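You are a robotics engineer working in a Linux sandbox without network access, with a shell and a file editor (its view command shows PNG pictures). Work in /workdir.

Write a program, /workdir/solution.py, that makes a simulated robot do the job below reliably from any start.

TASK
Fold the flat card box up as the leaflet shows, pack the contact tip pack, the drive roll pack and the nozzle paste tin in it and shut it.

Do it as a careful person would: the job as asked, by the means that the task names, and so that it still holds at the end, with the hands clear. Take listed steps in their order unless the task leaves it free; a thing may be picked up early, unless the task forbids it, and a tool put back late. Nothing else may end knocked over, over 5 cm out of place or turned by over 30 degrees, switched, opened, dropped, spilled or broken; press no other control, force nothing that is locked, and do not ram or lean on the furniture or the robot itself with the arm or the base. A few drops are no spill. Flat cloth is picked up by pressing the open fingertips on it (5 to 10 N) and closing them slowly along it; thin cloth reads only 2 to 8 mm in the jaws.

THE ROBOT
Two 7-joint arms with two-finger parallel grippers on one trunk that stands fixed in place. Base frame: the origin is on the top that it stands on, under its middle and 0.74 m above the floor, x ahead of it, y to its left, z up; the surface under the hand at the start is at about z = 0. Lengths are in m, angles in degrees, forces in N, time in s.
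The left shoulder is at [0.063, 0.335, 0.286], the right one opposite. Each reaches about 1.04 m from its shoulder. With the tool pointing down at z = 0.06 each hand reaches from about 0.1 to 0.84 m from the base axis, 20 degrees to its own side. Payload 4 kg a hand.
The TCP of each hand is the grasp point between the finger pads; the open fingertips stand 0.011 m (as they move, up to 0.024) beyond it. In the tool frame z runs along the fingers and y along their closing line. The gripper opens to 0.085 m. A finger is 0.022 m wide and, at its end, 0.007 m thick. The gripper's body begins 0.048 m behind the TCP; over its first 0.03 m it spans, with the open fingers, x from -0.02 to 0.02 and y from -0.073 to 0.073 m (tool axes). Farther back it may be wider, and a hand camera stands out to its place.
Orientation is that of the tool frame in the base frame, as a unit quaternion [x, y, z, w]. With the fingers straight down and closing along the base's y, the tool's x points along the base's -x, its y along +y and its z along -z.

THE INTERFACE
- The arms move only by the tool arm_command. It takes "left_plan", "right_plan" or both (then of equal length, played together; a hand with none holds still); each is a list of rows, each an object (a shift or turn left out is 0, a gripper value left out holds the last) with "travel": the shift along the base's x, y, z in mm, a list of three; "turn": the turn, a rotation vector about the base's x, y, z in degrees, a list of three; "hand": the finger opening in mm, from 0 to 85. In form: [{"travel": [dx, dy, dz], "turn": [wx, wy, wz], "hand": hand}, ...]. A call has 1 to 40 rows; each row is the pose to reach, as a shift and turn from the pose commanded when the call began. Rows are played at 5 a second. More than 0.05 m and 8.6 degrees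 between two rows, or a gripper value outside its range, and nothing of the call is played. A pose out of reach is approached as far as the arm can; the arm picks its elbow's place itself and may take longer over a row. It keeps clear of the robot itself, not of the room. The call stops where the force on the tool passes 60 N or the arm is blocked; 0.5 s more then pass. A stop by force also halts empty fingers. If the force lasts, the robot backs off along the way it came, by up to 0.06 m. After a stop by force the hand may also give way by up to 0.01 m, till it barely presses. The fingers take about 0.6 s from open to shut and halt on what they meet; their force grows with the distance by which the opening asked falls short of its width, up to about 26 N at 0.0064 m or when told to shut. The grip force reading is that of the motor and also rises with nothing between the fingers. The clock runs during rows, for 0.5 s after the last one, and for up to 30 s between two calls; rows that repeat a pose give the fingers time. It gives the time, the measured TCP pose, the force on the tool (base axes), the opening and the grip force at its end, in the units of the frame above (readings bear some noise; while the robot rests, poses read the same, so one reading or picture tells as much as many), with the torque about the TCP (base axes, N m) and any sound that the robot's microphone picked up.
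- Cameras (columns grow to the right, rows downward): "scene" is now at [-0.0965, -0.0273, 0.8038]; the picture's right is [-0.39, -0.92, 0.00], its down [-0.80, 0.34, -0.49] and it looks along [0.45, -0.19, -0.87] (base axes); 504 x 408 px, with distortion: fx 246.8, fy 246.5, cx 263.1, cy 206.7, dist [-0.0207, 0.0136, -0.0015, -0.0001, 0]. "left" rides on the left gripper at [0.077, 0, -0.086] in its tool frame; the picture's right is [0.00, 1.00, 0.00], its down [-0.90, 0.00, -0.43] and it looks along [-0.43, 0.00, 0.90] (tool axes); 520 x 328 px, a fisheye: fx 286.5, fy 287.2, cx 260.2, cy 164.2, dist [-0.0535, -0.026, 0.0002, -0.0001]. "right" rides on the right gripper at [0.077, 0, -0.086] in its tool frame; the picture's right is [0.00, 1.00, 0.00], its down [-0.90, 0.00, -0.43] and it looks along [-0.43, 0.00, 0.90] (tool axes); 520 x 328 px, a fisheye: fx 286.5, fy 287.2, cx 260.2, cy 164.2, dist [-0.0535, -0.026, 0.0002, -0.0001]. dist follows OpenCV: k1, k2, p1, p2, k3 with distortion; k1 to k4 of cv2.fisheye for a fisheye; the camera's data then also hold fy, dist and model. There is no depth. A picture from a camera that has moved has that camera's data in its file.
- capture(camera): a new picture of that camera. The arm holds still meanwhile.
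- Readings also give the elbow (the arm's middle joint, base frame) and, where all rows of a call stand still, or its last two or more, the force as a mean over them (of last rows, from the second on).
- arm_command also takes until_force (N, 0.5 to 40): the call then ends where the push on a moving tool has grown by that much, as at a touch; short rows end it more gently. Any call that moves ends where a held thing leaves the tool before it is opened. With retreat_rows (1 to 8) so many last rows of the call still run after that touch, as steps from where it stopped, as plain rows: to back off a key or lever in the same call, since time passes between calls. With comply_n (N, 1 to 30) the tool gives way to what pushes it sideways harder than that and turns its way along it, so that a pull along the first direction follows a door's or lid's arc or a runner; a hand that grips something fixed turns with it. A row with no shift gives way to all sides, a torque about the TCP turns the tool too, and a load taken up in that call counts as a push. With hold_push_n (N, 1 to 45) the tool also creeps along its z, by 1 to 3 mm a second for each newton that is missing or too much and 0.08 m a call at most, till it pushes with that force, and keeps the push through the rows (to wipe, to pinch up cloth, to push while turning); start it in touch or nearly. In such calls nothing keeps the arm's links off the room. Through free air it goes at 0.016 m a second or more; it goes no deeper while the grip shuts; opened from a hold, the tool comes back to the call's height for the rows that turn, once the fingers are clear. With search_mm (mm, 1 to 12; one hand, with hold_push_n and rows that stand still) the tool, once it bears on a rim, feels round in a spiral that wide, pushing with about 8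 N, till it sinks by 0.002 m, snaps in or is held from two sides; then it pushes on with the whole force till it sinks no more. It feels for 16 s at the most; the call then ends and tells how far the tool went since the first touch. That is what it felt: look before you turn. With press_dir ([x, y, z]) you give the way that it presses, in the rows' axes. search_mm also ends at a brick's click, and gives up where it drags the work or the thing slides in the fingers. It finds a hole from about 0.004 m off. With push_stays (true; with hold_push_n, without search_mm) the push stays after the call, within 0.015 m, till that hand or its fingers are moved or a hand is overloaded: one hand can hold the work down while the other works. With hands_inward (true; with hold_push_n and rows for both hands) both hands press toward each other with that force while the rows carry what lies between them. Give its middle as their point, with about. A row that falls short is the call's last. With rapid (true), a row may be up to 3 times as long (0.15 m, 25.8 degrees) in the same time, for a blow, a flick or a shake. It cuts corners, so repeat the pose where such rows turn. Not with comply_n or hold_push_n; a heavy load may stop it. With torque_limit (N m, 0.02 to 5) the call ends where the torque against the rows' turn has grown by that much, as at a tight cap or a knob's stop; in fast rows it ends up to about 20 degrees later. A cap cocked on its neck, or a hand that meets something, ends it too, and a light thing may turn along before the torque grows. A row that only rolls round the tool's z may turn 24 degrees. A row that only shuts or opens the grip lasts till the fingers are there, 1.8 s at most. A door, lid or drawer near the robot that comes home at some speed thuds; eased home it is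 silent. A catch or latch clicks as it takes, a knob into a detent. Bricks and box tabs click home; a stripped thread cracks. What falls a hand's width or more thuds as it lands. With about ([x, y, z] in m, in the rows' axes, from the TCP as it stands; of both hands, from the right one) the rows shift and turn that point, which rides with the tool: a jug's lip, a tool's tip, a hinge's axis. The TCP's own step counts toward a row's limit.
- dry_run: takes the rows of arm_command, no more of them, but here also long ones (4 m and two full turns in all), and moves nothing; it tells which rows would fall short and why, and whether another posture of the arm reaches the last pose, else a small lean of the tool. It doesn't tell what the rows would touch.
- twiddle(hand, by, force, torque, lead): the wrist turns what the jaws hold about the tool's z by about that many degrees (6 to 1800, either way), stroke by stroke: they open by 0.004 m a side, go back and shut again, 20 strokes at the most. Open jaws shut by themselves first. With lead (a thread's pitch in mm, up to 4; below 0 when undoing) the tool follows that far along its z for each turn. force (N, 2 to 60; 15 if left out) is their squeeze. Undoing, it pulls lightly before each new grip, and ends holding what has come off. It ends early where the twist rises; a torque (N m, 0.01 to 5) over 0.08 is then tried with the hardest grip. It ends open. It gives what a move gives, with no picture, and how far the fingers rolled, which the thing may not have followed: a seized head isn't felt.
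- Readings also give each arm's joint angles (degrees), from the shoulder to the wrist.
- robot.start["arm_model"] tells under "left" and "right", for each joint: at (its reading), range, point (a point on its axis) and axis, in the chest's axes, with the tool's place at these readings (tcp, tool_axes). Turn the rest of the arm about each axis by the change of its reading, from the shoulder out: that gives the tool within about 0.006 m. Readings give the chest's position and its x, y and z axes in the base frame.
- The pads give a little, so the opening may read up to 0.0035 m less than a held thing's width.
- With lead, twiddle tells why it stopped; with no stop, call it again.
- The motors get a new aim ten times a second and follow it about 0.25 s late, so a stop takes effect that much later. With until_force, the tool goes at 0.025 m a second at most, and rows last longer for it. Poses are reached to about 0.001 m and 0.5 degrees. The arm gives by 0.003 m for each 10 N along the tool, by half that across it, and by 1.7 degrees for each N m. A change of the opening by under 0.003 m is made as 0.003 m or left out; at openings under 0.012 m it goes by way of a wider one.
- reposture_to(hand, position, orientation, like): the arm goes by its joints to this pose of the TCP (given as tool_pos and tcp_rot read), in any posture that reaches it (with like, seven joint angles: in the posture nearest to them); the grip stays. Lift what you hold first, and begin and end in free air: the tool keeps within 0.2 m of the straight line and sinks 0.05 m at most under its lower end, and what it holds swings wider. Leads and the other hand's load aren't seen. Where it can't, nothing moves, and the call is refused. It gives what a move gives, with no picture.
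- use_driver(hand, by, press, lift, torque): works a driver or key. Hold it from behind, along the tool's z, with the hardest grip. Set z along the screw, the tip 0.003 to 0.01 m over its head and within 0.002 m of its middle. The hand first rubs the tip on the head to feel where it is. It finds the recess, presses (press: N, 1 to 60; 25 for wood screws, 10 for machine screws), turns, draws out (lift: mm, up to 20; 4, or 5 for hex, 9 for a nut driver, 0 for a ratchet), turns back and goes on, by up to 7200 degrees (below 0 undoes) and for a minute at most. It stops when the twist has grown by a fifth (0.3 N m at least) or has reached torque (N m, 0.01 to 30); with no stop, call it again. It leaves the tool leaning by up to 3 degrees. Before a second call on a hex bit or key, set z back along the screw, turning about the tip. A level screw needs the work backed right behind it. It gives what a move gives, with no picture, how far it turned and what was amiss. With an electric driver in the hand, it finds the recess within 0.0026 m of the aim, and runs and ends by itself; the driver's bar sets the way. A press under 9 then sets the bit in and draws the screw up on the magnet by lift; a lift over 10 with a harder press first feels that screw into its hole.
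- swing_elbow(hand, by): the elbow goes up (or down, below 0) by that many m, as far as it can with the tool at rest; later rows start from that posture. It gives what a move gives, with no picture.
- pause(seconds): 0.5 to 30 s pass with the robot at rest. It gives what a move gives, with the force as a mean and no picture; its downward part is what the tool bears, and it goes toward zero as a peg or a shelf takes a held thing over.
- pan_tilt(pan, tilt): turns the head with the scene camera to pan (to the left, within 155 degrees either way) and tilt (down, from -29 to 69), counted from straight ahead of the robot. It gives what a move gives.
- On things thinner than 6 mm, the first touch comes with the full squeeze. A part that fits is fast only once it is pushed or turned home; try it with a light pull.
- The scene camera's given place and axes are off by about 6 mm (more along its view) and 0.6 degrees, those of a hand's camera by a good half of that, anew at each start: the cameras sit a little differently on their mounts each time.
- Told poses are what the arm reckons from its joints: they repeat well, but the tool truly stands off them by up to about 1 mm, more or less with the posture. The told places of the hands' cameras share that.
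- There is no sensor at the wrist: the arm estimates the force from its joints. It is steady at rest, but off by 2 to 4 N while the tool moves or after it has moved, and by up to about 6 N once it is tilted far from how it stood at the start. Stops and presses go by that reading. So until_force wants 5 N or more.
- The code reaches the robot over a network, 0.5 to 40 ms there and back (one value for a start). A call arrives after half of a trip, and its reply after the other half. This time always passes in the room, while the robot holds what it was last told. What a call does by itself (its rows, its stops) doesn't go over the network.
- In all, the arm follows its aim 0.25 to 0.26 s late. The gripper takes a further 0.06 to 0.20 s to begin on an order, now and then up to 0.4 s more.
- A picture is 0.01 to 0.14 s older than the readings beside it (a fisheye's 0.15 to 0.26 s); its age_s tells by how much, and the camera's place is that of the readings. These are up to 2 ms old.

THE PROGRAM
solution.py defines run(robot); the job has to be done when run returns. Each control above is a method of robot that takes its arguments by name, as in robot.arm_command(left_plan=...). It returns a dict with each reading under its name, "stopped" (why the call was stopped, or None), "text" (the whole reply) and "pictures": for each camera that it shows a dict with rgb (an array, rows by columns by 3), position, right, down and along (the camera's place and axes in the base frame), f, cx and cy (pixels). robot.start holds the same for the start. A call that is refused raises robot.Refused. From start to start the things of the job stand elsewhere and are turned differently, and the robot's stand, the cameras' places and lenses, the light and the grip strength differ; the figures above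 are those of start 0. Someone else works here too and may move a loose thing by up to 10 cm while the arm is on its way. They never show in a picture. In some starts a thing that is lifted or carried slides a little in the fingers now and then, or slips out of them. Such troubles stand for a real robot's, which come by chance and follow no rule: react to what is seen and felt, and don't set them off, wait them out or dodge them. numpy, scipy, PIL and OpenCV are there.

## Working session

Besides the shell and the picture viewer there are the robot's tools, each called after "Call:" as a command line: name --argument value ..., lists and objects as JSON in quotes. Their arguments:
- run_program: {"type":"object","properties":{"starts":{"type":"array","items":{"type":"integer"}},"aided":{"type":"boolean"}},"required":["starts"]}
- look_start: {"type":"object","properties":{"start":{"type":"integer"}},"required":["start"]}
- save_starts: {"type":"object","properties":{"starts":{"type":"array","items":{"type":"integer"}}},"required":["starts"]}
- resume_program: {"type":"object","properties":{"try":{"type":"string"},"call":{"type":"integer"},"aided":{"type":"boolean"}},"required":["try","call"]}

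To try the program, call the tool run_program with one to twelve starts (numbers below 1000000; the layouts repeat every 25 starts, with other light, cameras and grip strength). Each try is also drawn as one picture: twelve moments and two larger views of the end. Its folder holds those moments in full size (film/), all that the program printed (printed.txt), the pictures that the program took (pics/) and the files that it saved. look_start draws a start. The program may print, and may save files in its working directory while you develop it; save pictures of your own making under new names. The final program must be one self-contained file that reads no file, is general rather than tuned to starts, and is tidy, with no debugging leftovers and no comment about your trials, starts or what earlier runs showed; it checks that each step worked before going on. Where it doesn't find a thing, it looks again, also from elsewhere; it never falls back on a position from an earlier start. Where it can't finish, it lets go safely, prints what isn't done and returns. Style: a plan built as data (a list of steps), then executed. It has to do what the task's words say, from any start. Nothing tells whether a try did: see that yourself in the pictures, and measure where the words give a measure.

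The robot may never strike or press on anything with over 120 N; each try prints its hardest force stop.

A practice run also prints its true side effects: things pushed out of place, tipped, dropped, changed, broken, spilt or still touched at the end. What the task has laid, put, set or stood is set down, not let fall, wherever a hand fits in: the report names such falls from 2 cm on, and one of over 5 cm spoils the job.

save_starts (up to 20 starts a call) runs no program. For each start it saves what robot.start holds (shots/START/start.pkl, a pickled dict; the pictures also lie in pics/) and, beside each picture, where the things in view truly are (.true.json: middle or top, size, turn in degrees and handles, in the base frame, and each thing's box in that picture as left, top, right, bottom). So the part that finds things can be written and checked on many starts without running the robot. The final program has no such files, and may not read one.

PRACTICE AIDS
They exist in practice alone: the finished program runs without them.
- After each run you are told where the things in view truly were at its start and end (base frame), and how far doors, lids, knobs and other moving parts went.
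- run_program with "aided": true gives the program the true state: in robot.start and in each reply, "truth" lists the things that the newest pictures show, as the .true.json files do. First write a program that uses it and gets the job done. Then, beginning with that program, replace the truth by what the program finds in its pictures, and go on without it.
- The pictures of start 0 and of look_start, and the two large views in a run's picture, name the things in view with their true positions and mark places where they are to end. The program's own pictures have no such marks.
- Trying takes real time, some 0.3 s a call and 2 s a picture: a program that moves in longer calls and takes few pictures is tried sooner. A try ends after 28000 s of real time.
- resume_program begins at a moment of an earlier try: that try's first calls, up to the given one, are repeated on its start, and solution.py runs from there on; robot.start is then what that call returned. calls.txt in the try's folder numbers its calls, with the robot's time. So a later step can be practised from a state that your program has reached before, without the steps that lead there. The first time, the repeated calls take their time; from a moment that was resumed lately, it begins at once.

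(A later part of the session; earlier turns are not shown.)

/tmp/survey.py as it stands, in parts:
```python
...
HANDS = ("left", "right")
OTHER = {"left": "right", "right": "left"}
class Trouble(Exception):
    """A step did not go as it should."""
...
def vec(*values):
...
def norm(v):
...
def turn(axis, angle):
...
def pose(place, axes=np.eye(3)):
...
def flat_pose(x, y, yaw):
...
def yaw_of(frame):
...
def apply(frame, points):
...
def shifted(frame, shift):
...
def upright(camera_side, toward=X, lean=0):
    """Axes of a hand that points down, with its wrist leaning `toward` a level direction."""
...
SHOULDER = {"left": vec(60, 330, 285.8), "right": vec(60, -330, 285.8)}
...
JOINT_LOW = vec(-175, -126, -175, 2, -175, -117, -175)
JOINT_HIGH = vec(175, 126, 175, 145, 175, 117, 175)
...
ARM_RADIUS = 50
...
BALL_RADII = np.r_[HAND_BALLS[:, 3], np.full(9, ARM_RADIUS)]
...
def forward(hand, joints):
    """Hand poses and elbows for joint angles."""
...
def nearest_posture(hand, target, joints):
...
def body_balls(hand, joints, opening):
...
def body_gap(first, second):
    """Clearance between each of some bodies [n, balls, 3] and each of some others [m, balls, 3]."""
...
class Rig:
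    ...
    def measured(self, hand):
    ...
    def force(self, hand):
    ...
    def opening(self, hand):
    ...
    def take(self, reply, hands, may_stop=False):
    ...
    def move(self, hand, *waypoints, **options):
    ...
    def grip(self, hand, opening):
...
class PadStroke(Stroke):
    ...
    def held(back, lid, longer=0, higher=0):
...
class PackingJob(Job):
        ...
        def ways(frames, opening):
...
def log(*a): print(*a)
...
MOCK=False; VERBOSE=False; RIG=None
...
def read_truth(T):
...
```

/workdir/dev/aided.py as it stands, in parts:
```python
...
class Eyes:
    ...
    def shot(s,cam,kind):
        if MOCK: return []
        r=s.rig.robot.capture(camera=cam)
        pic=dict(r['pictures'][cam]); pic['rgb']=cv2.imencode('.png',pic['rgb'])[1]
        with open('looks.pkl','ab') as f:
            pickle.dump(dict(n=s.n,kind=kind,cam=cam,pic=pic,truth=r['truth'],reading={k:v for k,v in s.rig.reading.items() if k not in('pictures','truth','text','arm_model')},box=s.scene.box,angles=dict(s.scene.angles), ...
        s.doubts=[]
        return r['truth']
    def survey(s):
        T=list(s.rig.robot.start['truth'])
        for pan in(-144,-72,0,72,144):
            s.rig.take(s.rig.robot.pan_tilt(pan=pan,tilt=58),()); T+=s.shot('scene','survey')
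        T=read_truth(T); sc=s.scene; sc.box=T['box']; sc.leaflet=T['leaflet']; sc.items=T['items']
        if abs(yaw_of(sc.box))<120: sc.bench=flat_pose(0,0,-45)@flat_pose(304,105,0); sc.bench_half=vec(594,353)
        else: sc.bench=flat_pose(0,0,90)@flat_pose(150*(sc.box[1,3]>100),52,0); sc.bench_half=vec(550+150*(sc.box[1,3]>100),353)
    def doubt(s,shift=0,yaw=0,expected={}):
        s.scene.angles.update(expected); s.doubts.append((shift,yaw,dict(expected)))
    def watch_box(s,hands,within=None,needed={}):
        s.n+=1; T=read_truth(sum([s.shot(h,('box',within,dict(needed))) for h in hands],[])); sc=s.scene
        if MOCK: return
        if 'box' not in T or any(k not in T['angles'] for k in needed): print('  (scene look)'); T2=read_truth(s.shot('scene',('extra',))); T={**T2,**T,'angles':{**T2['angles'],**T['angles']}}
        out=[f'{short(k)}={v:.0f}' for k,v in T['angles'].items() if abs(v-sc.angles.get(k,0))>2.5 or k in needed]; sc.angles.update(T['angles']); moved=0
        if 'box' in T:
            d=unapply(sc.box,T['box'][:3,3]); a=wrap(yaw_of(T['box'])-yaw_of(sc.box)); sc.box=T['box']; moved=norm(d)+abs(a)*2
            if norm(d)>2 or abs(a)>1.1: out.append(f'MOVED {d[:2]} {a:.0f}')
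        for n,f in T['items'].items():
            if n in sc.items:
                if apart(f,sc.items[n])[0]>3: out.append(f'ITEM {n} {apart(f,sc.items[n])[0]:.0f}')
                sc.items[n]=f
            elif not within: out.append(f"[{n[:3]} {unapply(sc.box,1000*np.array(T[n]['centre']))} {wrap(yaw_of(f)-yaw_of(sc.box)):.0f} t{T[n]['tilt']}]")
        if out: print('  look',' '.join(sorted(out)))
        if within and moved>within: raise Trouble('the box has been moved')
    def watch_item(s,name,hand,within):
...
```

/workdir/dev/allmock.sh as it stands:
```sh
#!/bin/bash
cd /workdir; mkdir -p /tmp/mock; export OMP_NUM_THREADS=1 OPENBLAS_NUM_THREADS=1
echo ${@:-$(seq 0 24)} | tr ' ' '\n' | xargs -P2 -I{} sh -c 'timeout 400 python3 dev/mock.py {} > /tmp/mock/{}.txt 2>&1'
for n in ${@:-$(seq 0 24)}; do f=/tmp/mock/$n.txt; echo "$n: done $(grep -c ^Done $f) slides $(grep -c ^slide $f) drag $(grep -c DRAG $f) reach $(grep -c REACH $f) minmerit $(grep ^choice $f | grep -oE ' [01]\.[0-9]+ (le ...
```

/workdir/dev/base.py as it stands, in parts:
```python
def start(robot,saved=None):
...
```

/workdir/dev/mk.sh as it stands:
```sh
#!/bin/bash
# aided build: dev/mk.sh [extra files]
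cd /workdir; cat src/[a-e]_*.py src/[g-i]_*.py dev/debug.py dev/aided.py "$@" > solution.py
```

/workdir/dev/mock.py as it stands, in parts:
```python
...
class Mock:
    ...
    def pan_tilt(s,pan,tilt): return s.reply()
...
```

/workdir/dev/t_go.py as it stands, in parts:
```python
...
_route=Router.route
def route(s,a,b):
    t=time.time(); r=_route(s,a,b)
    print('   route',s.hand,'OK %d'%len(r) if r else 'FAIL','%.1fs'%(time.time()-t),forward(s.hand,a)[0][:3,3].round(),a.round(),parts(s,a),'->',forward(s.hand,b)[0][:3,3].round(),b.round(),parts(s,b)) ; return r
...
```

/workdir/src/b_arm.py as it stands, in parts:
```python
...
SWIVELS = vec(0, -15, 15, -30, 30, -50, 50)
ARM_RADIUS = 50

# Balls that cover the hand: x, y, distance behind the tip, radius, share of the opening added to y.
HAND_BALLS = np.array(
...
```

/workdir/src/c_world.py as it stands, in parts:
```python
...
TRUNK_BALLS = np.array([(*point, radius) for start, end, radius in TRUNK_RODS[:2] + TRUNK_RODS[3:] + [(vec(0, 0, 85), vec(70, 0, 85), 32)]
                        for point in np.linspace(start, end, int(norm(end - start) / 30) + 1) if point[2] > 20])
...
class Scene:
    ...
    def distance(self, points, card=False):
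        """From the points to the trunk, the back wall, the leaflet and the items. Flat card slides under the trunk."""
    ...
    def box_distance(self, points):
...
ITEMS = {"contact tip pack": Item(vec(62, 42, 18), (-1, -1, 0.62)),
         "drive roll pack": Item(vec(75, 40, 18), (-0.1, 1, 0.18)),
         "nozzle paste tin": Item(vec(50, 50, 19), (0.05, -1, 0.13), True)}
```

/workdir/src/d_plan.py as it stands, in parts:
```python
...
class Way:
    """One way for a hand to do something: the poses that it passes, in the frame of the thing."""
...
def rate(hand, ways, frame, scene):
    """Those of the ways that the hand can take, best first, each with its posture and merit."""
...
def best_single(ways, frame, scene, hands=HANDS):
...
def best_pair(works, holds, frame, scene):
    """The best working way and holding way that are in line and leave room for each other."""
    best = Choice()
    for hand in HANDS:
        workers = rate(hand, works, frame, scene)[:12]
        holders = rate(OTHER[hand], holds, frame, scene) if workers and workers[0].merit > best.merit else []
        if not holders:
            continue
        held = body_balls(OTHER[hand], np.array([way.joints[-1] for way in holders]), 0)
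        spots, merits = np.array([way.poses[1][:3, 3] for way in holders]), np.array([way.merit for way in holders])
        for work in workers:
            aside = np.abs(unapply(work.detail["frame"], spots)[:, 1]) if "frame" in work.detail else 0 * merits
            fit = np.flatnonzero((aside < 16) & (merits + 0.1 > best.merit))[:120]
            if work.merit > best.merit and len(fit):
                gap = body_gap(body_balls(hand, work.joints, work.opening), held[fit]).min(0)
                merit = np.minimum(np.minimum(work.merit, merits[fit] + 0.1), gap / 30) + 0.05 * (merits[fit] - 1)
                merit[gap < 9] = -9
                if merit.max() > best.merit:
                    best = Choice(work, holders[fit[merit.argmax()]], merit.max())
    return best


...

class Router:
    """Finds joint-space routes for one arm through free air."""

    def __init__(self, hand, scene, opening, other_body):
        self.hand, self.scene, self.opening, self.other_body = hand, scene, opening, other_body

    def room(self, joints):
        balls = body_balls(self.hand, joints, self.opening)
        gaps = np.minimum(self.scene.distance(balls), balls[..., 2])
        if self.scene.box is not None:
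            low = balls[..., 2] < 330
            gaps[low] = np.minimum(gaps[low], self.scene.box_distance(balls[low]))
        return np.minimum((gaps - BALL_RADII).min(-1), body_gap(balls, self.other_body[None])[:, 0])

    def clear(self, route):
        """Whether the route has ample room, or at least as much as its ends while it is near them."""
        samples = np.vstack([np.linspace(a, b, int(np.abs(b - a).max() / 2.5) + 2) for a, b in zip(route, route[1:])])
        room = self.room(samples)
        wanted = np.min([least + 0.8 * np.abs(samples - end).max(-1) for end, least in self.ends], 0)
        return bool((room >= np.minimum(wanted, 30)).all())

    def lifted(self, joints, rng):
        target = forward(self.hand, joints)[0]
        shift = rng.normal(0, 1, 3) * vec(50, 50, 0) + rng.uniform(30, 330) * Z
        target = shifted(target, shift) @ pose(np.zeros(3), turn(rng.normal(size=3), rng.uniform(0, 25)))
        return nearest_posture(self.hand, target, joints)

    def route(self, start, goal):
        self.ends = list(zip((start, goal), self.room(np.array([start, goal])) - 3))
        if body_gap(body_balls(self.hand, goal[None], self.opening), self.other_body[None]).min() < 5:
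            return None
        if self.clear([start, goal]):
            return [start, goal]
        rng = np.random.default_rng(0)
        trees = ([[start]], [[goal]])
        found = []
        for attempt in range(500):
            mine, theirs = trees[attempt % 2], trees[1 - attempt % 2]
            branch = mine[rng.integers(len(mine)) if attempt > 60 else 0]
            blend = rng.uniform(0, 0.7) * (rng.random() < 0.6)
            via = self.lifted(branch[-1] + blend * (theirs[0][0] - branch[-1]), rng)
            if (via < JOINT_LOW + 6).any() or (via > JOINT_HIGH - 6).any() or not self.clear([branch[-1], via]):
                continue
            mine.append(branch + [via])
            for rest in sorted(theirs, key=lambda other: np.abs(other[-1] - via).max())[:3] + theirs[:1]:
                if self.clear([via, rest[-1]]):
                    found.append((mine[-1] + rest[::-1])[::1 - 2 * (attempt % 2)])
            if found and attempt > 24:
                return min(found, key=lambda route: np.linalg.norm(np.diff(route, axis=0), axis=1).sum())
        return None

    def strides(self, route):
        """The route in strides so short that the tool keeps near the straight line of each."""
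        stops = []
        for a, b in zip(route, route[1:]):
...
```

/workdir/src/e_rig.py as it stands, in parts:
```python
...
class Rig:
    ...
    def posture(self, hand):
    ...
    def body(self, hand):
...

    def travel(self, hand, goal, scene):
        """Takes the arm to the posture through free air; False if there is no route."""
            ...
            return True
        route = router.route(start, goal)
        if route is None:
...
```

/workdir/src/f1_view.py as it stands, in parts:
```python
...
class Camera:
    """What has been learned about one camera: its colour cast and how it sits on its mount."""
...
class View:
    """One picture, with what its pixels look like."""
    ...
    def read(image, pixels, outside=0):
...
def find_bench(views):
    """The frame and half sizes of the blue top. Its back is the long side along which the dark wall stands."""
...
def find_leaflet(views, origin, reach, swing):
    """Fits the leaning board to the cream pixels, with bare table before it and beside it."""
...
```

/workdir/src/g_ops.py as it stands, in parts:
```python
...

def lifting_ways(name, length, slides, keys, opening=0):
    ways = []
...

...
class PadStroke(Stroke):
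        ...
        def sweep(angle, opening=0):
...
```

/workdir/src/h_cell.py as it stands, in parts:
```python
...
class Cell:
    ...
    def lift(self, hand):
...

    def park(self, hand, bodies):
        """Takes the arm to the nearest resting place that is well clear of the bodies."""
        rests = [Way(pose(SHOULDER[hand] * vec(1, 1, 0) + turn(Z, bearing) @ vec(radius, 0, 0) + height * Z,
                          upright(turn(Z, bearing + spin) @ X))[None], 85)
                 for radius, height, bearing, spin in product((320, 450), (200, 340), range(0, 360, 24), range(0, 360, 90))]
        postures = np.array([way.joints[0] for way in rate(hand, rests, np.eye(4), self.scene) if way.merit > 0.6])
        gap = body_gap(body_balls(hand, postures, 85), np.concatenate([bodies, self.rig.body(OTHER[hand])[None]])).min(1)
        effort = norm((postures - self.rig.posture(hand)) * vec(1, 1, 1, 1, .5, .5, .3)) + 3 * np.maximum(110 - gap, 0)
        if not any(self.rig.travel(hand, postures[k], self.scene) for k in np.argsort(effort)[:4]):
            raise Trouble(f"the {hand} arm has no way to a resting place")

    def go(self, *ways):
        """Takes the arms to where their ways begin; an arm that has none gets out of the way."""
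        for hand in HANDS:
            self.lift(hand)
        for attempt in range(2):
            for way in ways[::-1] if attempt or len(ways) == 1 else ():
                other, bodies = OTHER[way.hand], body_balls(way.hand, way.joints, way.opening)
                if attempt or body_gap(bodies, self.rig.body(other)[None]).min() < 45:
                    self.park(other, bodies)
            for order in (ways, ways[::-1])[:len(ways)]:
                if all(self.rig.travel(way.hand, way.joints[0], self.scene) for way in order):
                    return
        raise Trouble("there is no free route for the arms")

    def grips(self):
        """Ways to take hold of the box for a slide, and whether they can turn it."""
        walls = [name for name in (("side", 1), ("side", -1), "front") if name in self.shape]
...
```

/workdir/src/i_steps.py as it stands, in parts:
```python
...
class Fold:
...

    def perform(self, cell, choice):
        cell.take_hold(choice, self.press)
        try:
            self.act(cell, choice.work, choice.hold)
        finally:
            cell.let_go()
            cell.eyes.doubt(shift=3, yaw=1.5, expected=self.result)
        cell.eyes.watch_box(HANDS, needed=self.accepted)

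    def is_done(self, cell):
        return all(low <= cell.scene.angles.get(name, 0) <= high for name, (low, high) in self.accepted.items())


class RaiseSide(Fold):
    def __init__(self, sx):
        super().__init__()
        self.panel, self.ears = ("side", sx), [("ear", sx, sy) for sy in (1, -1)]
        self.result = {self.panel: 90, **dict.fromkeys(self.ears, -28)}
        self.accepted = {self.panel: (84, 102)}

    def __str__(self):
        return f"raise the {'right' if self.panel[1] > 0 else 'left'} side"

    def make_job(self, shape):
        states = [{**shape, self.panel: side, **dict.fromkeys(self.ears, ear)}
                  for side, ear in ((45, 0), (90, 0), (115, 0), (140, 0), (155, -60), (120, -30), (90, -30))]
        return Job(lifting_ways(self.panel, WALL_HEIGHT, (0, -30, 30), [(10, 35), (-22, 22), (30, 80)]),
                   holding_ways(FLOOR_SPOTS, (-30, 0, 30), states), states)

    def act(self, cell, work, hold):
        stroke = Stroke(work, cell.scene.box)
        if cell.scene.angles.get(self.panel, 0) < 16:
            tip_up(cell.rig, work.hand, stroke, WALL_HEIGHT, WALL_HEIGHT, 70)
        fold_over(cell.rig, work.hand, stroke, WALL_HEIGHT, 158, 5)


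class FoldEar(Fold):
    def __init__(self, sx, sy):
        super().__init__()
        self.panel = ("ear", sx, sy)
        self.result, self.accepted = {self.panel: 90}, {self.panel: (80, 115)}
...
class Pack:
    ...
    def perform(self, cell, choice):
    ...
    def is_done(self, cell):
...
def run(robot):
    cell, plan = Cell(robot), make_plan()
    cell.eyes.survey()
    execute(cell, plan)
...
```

```bash
cd /workdir; python3 - <<'E'
s=open('src/d_plan.py').read()
a=s.index('class Router:'); b=s.index('    def strides(self, route):')
s=s[:a]+'''class Router:
    """Finds joint-space routes for one arm through free air."""
    WEIGHTS = vec(1, 1, 1, 1, .5, .6, .3)
    rng = np.random.default_rng(0)

    def __init__(self, hand, scene, opening, other_body):
        self.hand, self.scene, self.opening, self.other_body = hand, scene, opening, other_body

    def room(self, joints):
        balls = body_balls(self.hand, joints, self.opening)
        gaps = np.minimum(self.scene.distance(balls), balls[..., 2])
        if self.scene.box is not None:
            low = balls[..., 2] < 330
            gaps[low] = np.minimum(gaps[low], self.scene.box_distance(balls[low]))
        own = norm(balls[:, :-12, None] - balls[:, None, -4:]).min(-1) - ARM_RADIUS
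        gaps[:, :-12] = np.minimum(gaps[:, :-12], own)
        return np.minimum((gaps - BALL_RADII).min(-1), body_gap(balls, self.other_body[None])[:, 0])

    def advance(self, first, last):
        """The postures on the way while there is ample room, or as much as at an end of the route that is near."""
        samples = np.linspace(first, last, int(np.abs(last - first).max() / 2.5) + 2)
        wanted = np.min([least + 0.8 * np.abs(samples - end).max(-1) for end, least in self.ends], 0)
        free = self.room(samples) >= np.minimum(wanted, 30)
        return samples if free.all() else samples[:max(free.argmin() - 1, 1)]

    def clear(self, first, last):
        return np.array_equal(self.advance(first, last)[-1], last)

    def guess(self, near, toward):
        """A posture to try: one that lifts the hand from near where it is, or any between the two, roughly."""
        if self.rng.random() < 0.5:
            guess = near + self.rng.random(7) * (toward - near) + self.rng.normal(0, 30, 7)
        else:
            joints = near + self.rng.uniform(0, 0.7) * (self.rng.random() < 0.5) * (toward - near)
            target = shifted(forward(self.hand, joints)[0], self.rng.normal(0, 60, 3) + self.rng.uniform(30, 260) * Z)
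            guess = nearest_posture(self.hand, target @ pose(np.zeros(3), turn(self.rng.normal(size=3), self.rng.uniform(0, 25))), joints)
        return np.clip(guess, JOINT_LOW + 8, JOINT_HIGH - 8)

    def route(self, start, goal, attempts):
        """Grows a tree of routes from either end till they meet."""
        self.ends = list(zip((start, goal), self.room(np.array([start, goal])) - 3))
        if body_gap(body_balls(self.hand, goal[None], self.opening), self.other_body[None]).min() < 3:
            return None
        if self.clear(start, goal):
            return [start, goal]
        trees = ([[start]], [[goal]])
        for attempt in range(attempts):
            mine, theirs = trees[attempt % 2], trees[1 - attempt % 2]
            aim, branches = self.guess(mine[self.rng.integers(len(mine))][-1], theirs[0][0]), []
            for tree in (mine, theirs):
                branch = tree[norm((np.array([branch[-1] for branch in tree]) - aim) * self.WEIGHTS).argmin()]
                way = self.advance(branch[-1], aim)
                if len(way) < 2:
                    break
                aim = way[-1]
                tree.append(branch + [aim])
                branches.append(tree[-1])
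            if len(branches) == 2 and np.array_equal(branches[0][-1], aim):
                return self.shortened((branches[0] + branches[1][-2::-1])[::1 - 2 * (attempt % 2)])
        return None

    def shortened(self, route):
        for _ in range(40):
            first, last = np.sort(self.rng.uniform(0, len(route) - 1, 2))
            a, b = [route[int(at)] + at % 1 * (route[int(at) + 1] - route[int(at)]) for at in (first, last)]
            if int(first) < int(last) and self.clear(a, b):
                route = route[:int(first) + 1] + [a, b] + route[int(last) + 1:]
        kept, at = route[:1], 0
        while at < len(route) - 1:
            at = next(k for k in range(len(route) - 1, at, -1) if k == at + 1 or self.clear(route[at], route[k]))
            kept.append(route[at])
        return kept

'''+s[b:]
s=s.replace('''        held = body_balls(OTHER[hand], np.array([way.joints[-1] for way in holders]), 0)
''','''        waiting, held = [body_balls(OTHER[hand], np.array([way.joints[k] for way in holders]), 0) for k in (0, -1)]
''').replace('''                gap = body_gap(body_balls(hand, work.joints, work.opening), held[fit]).min(0)
''','''                bodies = body_balls(hand, work.joints, work.opening)
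                gap = np.minimum(body_gap(bodies, held[fit]).min(0), body_gap(bodies[:1], waiting[fit])[0])
''')
open('src/d_plan.py','w').write(s)

s=open('src/e_rig.py').read()
s=s.replace('def travel(self, hand, goal, scene):','def travel(self, hand, goal, scene, attempts=600):').replace('router.route(start, goal)','router.route(start, goal, attempts)')
open('src/e_rig.py','w').write(s)

s=open('src/h_cell.py').read()
a=s.index('    def park('); b=s.index('    def grips(')
s=s[:a]+'''    def park(self, hand, bodies):
        """Takes the arm to the nearest resting place on its own side that is well clear of the bodies."""
        side = np.sign(SHOULDER[hand][1])
        rests = [Way(pose(SHOULDER[hand] * vec(1, 1, 0) + turn(Z, side * bearing) @ vec(radius, 0, 0) + height * Z,
                          upright(turn(Z, side * bearing + spin) @ X))[None], 85)
                 for radius, height, bearing, spin in product((320, 450), (200, 340), range(-60, 141, 20), range(0, 360, 90))]
        postures = np.array([way.joints[0] for way in rate(hand, rests, np.eye(4), self.scene) if way.merit > 0.6])
        gap = body_gap(body_balls(hand, postures, 85), np.concatenate([bodies, self.rig.body(OTHER[hand])[None]])).min(1)
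        order = np.argsort(norm((postures - self.rig.posture(hand)) * Router.WEIGHTS) + 3 * np.maximum(110 - gap, 0))
        if not any(self.rig.travel(hand, postures[k], self.scene, 300) for k in order[:12:3]):
            raise Trouble(f"the {hand} arm has no way to a resting place")

    def go(self, *ways):
        """Takes the arms to where their ways begin; an arm that has none gets out of the way."""
        for hand in HANDS:
            self.lift(hand)
        for attempt in range(2):
            for way in ways[::-1] if attempt or len(ways) == 1 else ():
                other, bodies = OTHER[way.hand], body_balls(way.hand, way.joints, way.opening)
                if attempt or body_gap(bodies, self.rig.body(other)[None]).min() < 45:
                    self.park(other, bodies)
            for order in (ways, ways[::-1])[:len(ways)]:
                if all(self.rig.travel(way.hand, way.joints[0], self.scene, 1500 if attempt else 300) for way in order):
                    return
        raise Trouble("there is no free route for the arms")

'''+s[b:]
open('src/h_cell.py','w').write(s)
E
sed -i 's/def route(s,a,b):/def route(s,a,b,n):/; s/_route(s,a,b)/_route(s,a,b,n)/' dev/t_go.py; dev/mk.sh
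python3 dev/t_go.py 0 2 3 5 9 10 13 15 17 20 24 | sed 's/\. / /g;s/\.\]/]/g;s/  */ /g' | cut -c1-170
```

```text
== 0 ['right', 'left'] box [ -1 -242] 45
 route right FAIL 0.0s [ 413 -554 261] [ -12 18 27 91 -8 73 -139] [37, 365, 54] -> [ -18 -260 85] [146 34 -27 134 21 59 -13] [26, 80, -14]
 route left OK 2 0.0s [ -41 -200 76] [ 93 42 0 86 -15 52 -84] [25, 73, 54] -> [ 108 -134 80] [ 71 33 -27 110 39 39 -79] [37, 77, 152]
 route right OK 5 1.1s [ 413 -554 261] [ -12 18 27 91 -8 73 -139] [37, 365, 152] -> [ -18 -260 85] [146 34 -27 134 21 59 -13] [26, 80, 95]
 fine
== 2 ['right'] box [ 191 -216] 28
 route left OK 5 0.6s [ 211 -144 80] [ 74 32 -0 107 5 30 74] [37, 38, 35] -> [405 41 200] [ 40 23 -0 93 0 64 -90] [19, 238, 197]
 route right OK 4 0.1s [ 283 -209 87] [ 9 17 -6 134 -17 35 -63] [37, 36, 197] -> [ 267 -175 89] [ 54 18 -0 133 22 38 -135] [37, 38, 121]
 fine
== 3 ['right'] box [-110 -147] -144
 route left OK 3 0.5s [-165 -218 86] [ 95 53 -38 69 -148 -68 -79] [19, 35, 193] -> [285 -60 200] [ 60 23 0 93 -0 64 -90] [37, 292, 308]
 route right FAIL 1.5s [-165 -720 200] [ -85 32 55 93 -28 70 -154] [37, 350, 308] -> [-180 -198 86] [151 16 -0 134 0 30 -25] [37, 32, 263]
 route right OK 5 0.6s [-165 -720 200] [ -85 32 55 93 -28 70 -154] [37, 350, 308] -> [-180 -198 86] [151 16 -0 134 0 30 -25] [37, 32, 263]
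 fine
== 5 ['right'] box [ 299 -316] 35
 route left OK 2 0.0s [ 271 -269 80] [75 41 0 95 24 22 49] [37, 32, 38] -> [305 124 340] [ 40 1 -0 95 0 84 -90] [37, 371, 359]
 route right OK 4 0.1s [ 353 -367 85] [ 2 18 12 130 -7 32 50] [37, 31, 359] -> [ 228 -366 92] [-33 26 -0 129 -13 54 -11] [37, 39, 418]
 fine
== 9 ['right'] box [ 233 -333] 24
 route left OK 2 0.0s [ 217 -371 90] [ 80 49 0 73 10 35 -21] [26, 42, 64] -> [361 221 340] [20 1 -0 95 0 84 0] [37, 379, 474]
 route right OK 5 0.9s [-199 -518 340] [ 148 31 -108 95 29 95 140] [37, 305, 474] -> [ 33 156 87] [ 77 37 0 101 -34 47 -68] [37, 170, 114]
 fine
== 10 ['right'] box [ 280 -212] 7
 route left OK 2 0.0s [ 366 -201 86] [60 51 0 64 -0 65 23] [37, 35, 190] -> [405 41 340] [ 40 19 0 73 -0 88 -90] [32, 257, 408]
 route right OK 3 0.2s [ 458 -679 85] [-40 49 -0 69 3 74 12] [37, 292, 408] -> [ 251 -176 88] [ 51 18 0 132 14 39 35] [37, 44, 111]
 fine
== 13 ['right', 'left'] box [ 236 -115] 165
 route right FAIL 0.0s [ 308 -173 87] [ 48 23 15 123 -3 42 44] [37, 35, 31] -> [ 261 -121 80] [ 35 23 0 125 -14 40 -39] [37, 52, -9]
 route left OK 6 1.2s [198 -53 80] [ 75 35 -0 100 7 56 115] [37, 37, 31] -> [ 52 -185 75] [ 78 47 -42 93 -126 -64 -37] [37, 46, 93]
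 route right OK 3 0.1s [ 308 -173 87] [ 48 23 15 123 -3 42 44] [37, 35, 93] -> [ 261 -121 80] [ 35 23 0 125 -14 40 -39] [37, 52, 104]
 fine
== 15 ['right'] box [ 208 -120] -167
 route left OK 3 0.1s [ 292 -100 86] [ 53 37 -13 94 10 50 7] [37, 35, 229] -> [305 124 200] [ 40 8 0 115 -0 57 -90] [37, 201, 437]
 route right OK 2 0.0s [ 390 -644 83] [-44 33 -0 101 -0 45 -66] [37, 238, 437] -> [232 -89 86] [ 55 18 -0 130 -0 32 -132] [37, 42, 118]
 fine
== 17 ['right'] box [219 -8] 153
 route left FAIL 1.3s [ 97 -186 80] [ 74 45 -44 102 68 62 54] [37, 33, 85] -> [-185 536 340] [ 152 31 -108 95 29 95 140] [37, 389, 411]
 route left OK 4 0.2s [ 97 -186 80] [ 74 45 -44 102 68 62 54] [37, 33, 85] -> [220 607 340] [-128 31 -108 95 29 95 140] [37, 429, 479]
 route right OK 4 0.1s [ 218 -255 84] [ 46 23 5 132 9 48 14] [37, 19, 479] -> [203 308 83] [ 77 57 -0 50 0 72 -35] [37, 193, 99]
 fine
== 20 ['left'] box [212 6] 45
 route left OK 4 1.1s [ 55 161 80] [ 142 32 -0 138 -149 -49 9] [37, 16, 69] -> [145 636 83] [-74 20 0 127 0 33 26] [37, 296, 170]
 stride left 13.1 [-51 6 -7 125 -36 -0 38] off [ -7 0 -8 0 -37 -1 37]
 fine
== 24 ['right'] box [ 263 -412] 135
 route left OK 2 0.0s [ 309 -386 80] [ 77 56 0 61 20 43 136] [37, 33, 33] -> [305 124 340] [40 1 -0 95 0 84 90] [37, 479, 377]
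 route right OK 4 0.1s [ 296 -498 85] [-36 19 -0 129 -1 34 81] [37, 34, 377] -> [ 324 -473 92] [ -4 31 0 117 27 56 29] [37, 40, 333]
 fine
```

```bash
cd /workdir; python3 - <<'E'
s=open('src/h_cell.py').read()
s=s.replace("if way.merit > 0.6])","if way.merit > 0.8])")
s=s.replace('''    def grips(self):''','''    def view(self, point, hands=HANDS, unlike=None):
        """Takes a hand to where its camera looks down on the point, turned away from an earlier view; gives the way."""
        ways = viewing_ways(point)
        if unlike:
            ways = [replace(way, cost=way.cost + 0.6 * way.poses[0][:3, 0] @ unlike.poses[0][:3, 0]) for way in ways]
        way = best_single(ways, np.eye(4), self.scene, hands)
        if way:
            self.go(way)
            self.rig.grip(way.hand, way.opening)
        return way

    def survey(self):
        """Finds all things. Each hand looks at the blank from two sides, which shows how its camera sits."""
        self.eyes.sweep()
        for hand in HANDS:
            way = None
            for _ in range(2):
                way = self.view(apply(self.scene.box, 65 * Y), [hand], way)
                if way:
                    self.eyes.watch_box([hand])
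        for name in ITEMS:
            if name not in self.scene.items:
                self.search(name)

    def search(self, name):
        """Looks for the item with the hands' cameras, wherever the bench has not been seen bare."""
        for point in self.eyes.hiding_places():
            way = self.view(point)
            if way and self.eyes.spot_item(name, way.hand):
                return
        raise Trouble(f"the {name} is nowhere to be seen")

    def grips(self):''')
open('src/h_cell.py','w').write(s)

s=open('src/g_ops.py').read()
s=s.replace('''def lifting_ways(''','''def viewing_ways(point):
    """Ways to aim a hand's camera at a point from well above."""
    ways = []
    for (lean, bearing), spin, distance in product(
            [(0, 0), *product((20, 40, 60), range(0, 360, 45))], range(0, 360, 30), (330, 450)):
        axes = upright(turn(Z, spin) @ X, turn(Z, bearing) @ X, lean)
        sight = axes @ LENS_AXIS
        place = point - distance * sight - axes @ LENS_PLACE
        if place[2] > 130:
            ways.append(Way(pose(place, axes)[None], 85, 1 + sight[2] + distance / 900 - 0.4))
    return ways


def lifting_ways(''')
open('src/g_ops.py','w').write(s)

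s=open('src/b_arm.py').read()
s=s.replace("ARM_RADIUS = 50\n","ARM_RADIUS = 50\nLENS_PLACE, LENS_AXIS = vec(77, 0, -110), vec(-0.43, 0, 0.9)\n")
open('src/b_arm.py','w').write(s)

s=open('src/i_steps.py').read()
a=s.index("    def perform(self, cell, choice):\n        rig, scene, pick"); b=s.index("    def is_done(self, cell):\n        return self.name in")
s=s[:a]+'''    def perform(self, cell, choice):
        pick, place = choice.work, choice.work.detail["place"]
        origin = self.pick_up(cell, pick)
        try:
            cell.rig.move(pick.hand, origin[0], carrying=True)
            cell.go(place)
            cell.eyes.watch_box([pick.hand], within=12)
            self.set_down(cell.rig, pick.hand, cell.scene.box @ place.poses, place.opening, 24)
        except Trouble:
            if self.is_held(cell.rig, pick.hand):
                cell.go(pick)
                self.set_down(cell.rig, pick.hand, origin, pick.opening, 60)
            cell.search(self.name)
            raise
        cell.packed[self.name] = place.detail["item"]
        cell.eyes.watch_box([pick.hand])

    def is_held(self, rig, hand):
        return abs(rig.opening(hand) - ITEMS[self.name].size[1]) < 8

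    def pick_up(self, cell, pick):
        """Gives the poses over the item and at it."""
        rig, items, seen = cell.rig, cell.scene.items, cell.scene.items[self.name]
        cell.go(pick)
        rig.grip(pick.hand, pick.opening)
        cell.eyes.watch_item(self.name, pick.hand, within=25)
        above, down = items[self.name] @ np.linalg.inv(seen) @ pick.poses
        rig.move(pick.hand, above, shifted(down, 30 * Z))
        rig.move(pick.hand, down, step=8, until_force=8)
        if rig.aim[pick.hand][2, 3] < down[2, 3] + 5:
            rig.grip(pick.hand, 0)
        if not self.is_held(rig, pick.hand):
            rig.grip(pick.hand, pick.opening)
            raise Trouble(f"the fingers did not close on the {self.name}")
        del items[self.name]
        return above, down

    def set_down(self, rig, hand, poses, opening, leeway):
        above, down = poses
        rig.move(hand, above, carrying=True)
        if self.is_held(rig, hand):
            rig.move(hand, shifted(down, -1.5 * Z), step=6, until_force=6)
        if not self.is_held(rig, hand):
            raise Trouble(f"the {self.name} slipped out of the fingers")
        if rig.aim[hand][2, 3] > down[2, 3] + leeway:
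            raise Trouble(f"the {self.name} met something on its way down")
        log('   placed', rig.opening(hand), rig.force(hand), rig.measured(hand)[:3, 3] - down[:3, 3])
        rig.grip(hand, opening)
        rig.move(hand, above)

'''+s[b:]
s=s.replace("cell.eyes.survey()","cell.survey()")
open('src/i_steps.py','w').write(s)

s=open('dev/aided.py').read()
a=s.index("    def survey(s):"); b=s.index("    def doubt(")
s=s[:a]+'''    def sweep(s):
        T=list(s.rig.robot.start['truth']); V=[]; C=Camera('scene'); sc=s.scene
        B=np.vstack([s.rig.body(h) for h in HANDS]+[TRUNK_BALLS[:,:3]]),np.r_[BALL_RADII,BALL_RADII,TRUNK_BALLS[:,3]]+3
        for pan in(-144,-72,0,72,144):
            s.rig.take(s.rig.robot.pan_tilt(pan=pan,tilt=58),()); T+=s.shot('scene','survey')
            if not MOCK: V.append(View(C,s.last,*B))
        T=read_truth(T); sc.box=T['box']; sc.items=T['items']
        if MOCK:
            sc.leaflet=T['leaflet']
            if abs(yaw_of(sc.box))<120: sc.bench=flat_pose(0,0,-45)@flat_pose(304,105,0); sc.bench_half=vec(594,353)
            else: sc.bench=flat_pose(0,0,90)@flat_pose(150*(sc.box[1,3]>100),52,0); sc.bench_half=vec(550+150*(sc.box[1,3]>100),353)
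        else:
            sc.bench,sc.bench_half=find_bench(V); sc.leaflet=T.get('leaflet')
            if sc.leaflet is None: sc.leaflet=find_leaflet(V,sc.bench,sc.bench_half-90,40)[0]
        print('bench',sc.bench[:2,3],round(yaw_of(sc.bench),1),sc.bench_half,'leaflet',sc.leaflet[:2,3],round(yaw_of(sc.leaflet)),'box',sc.box[:2,3],round(yaw_of(sc.box)),list(sc.items))
    def hiding_places(s): return [s.rig.aim[h][:3,3]*vec(1,1,0) for h in HANDS]+[s.scene.box[:3,3]]
    def spot_item(s,name,hand):
        s.n+=1; T=read_truth(s.shot(hand,('spot',name))+s.shot('scene',('extra',)))
        if name in T['items']: s.scene.items[name]=T['items'][name]; print('  found',T[name])
        return name in T['items']
'''+s[b:]
s=s.replace("        pic=dict(r['pictures'][cam]);","        s.last=r['pictures'][cam]; pic=dict(r['pictures'][cam]);")
s=s.replace("        if 'box' not in T or any","        if 'box' not in T or any").replace("print('  (scene look)');","print('  (scene look)'); s.aim_head(sc.box[:3,3]);")
s=s.replace("    def doubt(","    def aim_head(s,p):\n        d=p-vec(-120,0,800); s.rig.take(s.rig.robot.pan_tilt(pan=float(np.clip(np.degrees(np.arctan2(d[1],d[0])),-150,150)),tilt=float(min(68,np.degrees(np.arctan2(800,norm(d[:2])))))),())\n    def doubt(",1)
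open('dev/aided.py','w').write(s)
E
sed -i 's#cat src/\[a-e\]_\*.py src/\[g-i\]#cat src/[a-e]_*.py src/f1_view.py src/[g-i]#' dev/mk.sh; dev/mk.sh; time dev/allmock.sh
```

```text
0: done 7 slides 8 drag 1 reach 0 minmerit  0.44 left |  the hands cannot get at it |  fold the back wall up and lay the lid back | mock ok 237 calls 486 s; cpu 34
1: done 15 slides 11 drag 1 reach 0 minmerit  0.52 left |  |  | mock ok 384 calls 758 s; cpu 37
2: done 15 slides 8 drag 0 reach 0 minmerit  0.53 right |  |  | mock ok 333 calls 647 s; cpu 25
3: done 15 slides 13 drag 0 reach 0 minmerit  0.57 left |  |  | mock ok 410 calls 811 s; cpu 40
4: done 15 slides 3 drag 0 reach 0 minmerit  0.58 left |  |  | mock ok 285 calls 539 s; cpu 18
5: done 15 slides 6 drag 0 reach 2 minmerit  0.43 right |  |  | mock ok 300 calls 592 s; cpu 22
6: done 15 slides 5 drag 0 reach 0 minmerit  0.46 right |  |  | mock ok 289 calls 540 s; cpu 16
7: done 15 slides 4 drag 0 reach 1 minmerit  0.6 right |  |  | mock ok 298 calls 586 s; cpu 18
8: done 15 slides 5 drag 0 reach 1 minmerit  0.72 right |  |  | mock ok 296 calls 579 s; cpu 19
9: done 15 slides 11 drag 1 reach 0 minmerit  0.54 right |  |  | mock ok 357 calls 696 s; cpu 27
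10: done 15 slides 7 drag 0 reach 1 minmerit  0.45 right |  |  | mock ok 295 calls 576 s; cpu 21
11: done 15 slides 4 drag 0 reach 4 minmerit  0.47 right |  |  | mock ok 302 calls 590 s; cpu 19
12: done 15 slides 3 drag 0 reach 1 minmerit  0.52 right |  |  | mock ok 284 calls 579 s; cpu 17
13: done 15 slides 7 drag 0 reach 0 minmerit  0.46 left |  |  | mock ok 340 calls 677 s; cpu 27
14: done 15 slides 5 drag 0 reach 0 minmerit  0.43 right |  |  | mock ok 298 calls 568 s; cpu 19
15: done 15 slides 6 drag 0 reach 0 minmerit  0.45 right |  |  | mock ok 306 calls 614 s; cpu 20
16: done 15 slides 9 drag 0 reach 0 minmerit  0.6 left |  |  | mock ok 361 calls 704 s; cpu 28
17: done 15 slides 8 drag 1 reach 0 minmerit  0.42 left |  |  | mock ok 343 calls 676 s; cpu 27
18: done 15 slides 8 drag 0 reach 0 minmerit  0.5 right |  |  | mock ok 328 calls 623 s; cpu 30
19: done 15 slides 4 drag 0 reach 0 minmerit  0.71 right |  |  | mock ok 294 calls 586 s; cpu 18
20: done 15 slides 10 drag 1 reach 0 minmerit  0.48 right |  |  | mock ok 338 calls 657 s; cpu 25
21: done 15 slides 4 drag 1 reach 2 minmerit  0.52 right |  |  | mock ok 282 calls 551 s; cpu 16
22: done 15 slides 9 drag 1 reach 2 minmerit  0.46 left |  |  | mock ok 320 calls 624 s; cpu 22
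23: done 15 slides 3 drag 0 reach 2 minmerit  0.42 left |  |  | mock ok 285 calls 543 s; cpu 15
24: done 15 slides 8 drag 0 reach 0 minmerit  0.42 left |  |  | mock ok 326 calls 631 s; cpu 21
real	5m12.084s
user	9m34.508s
sys	0m9.191s
```

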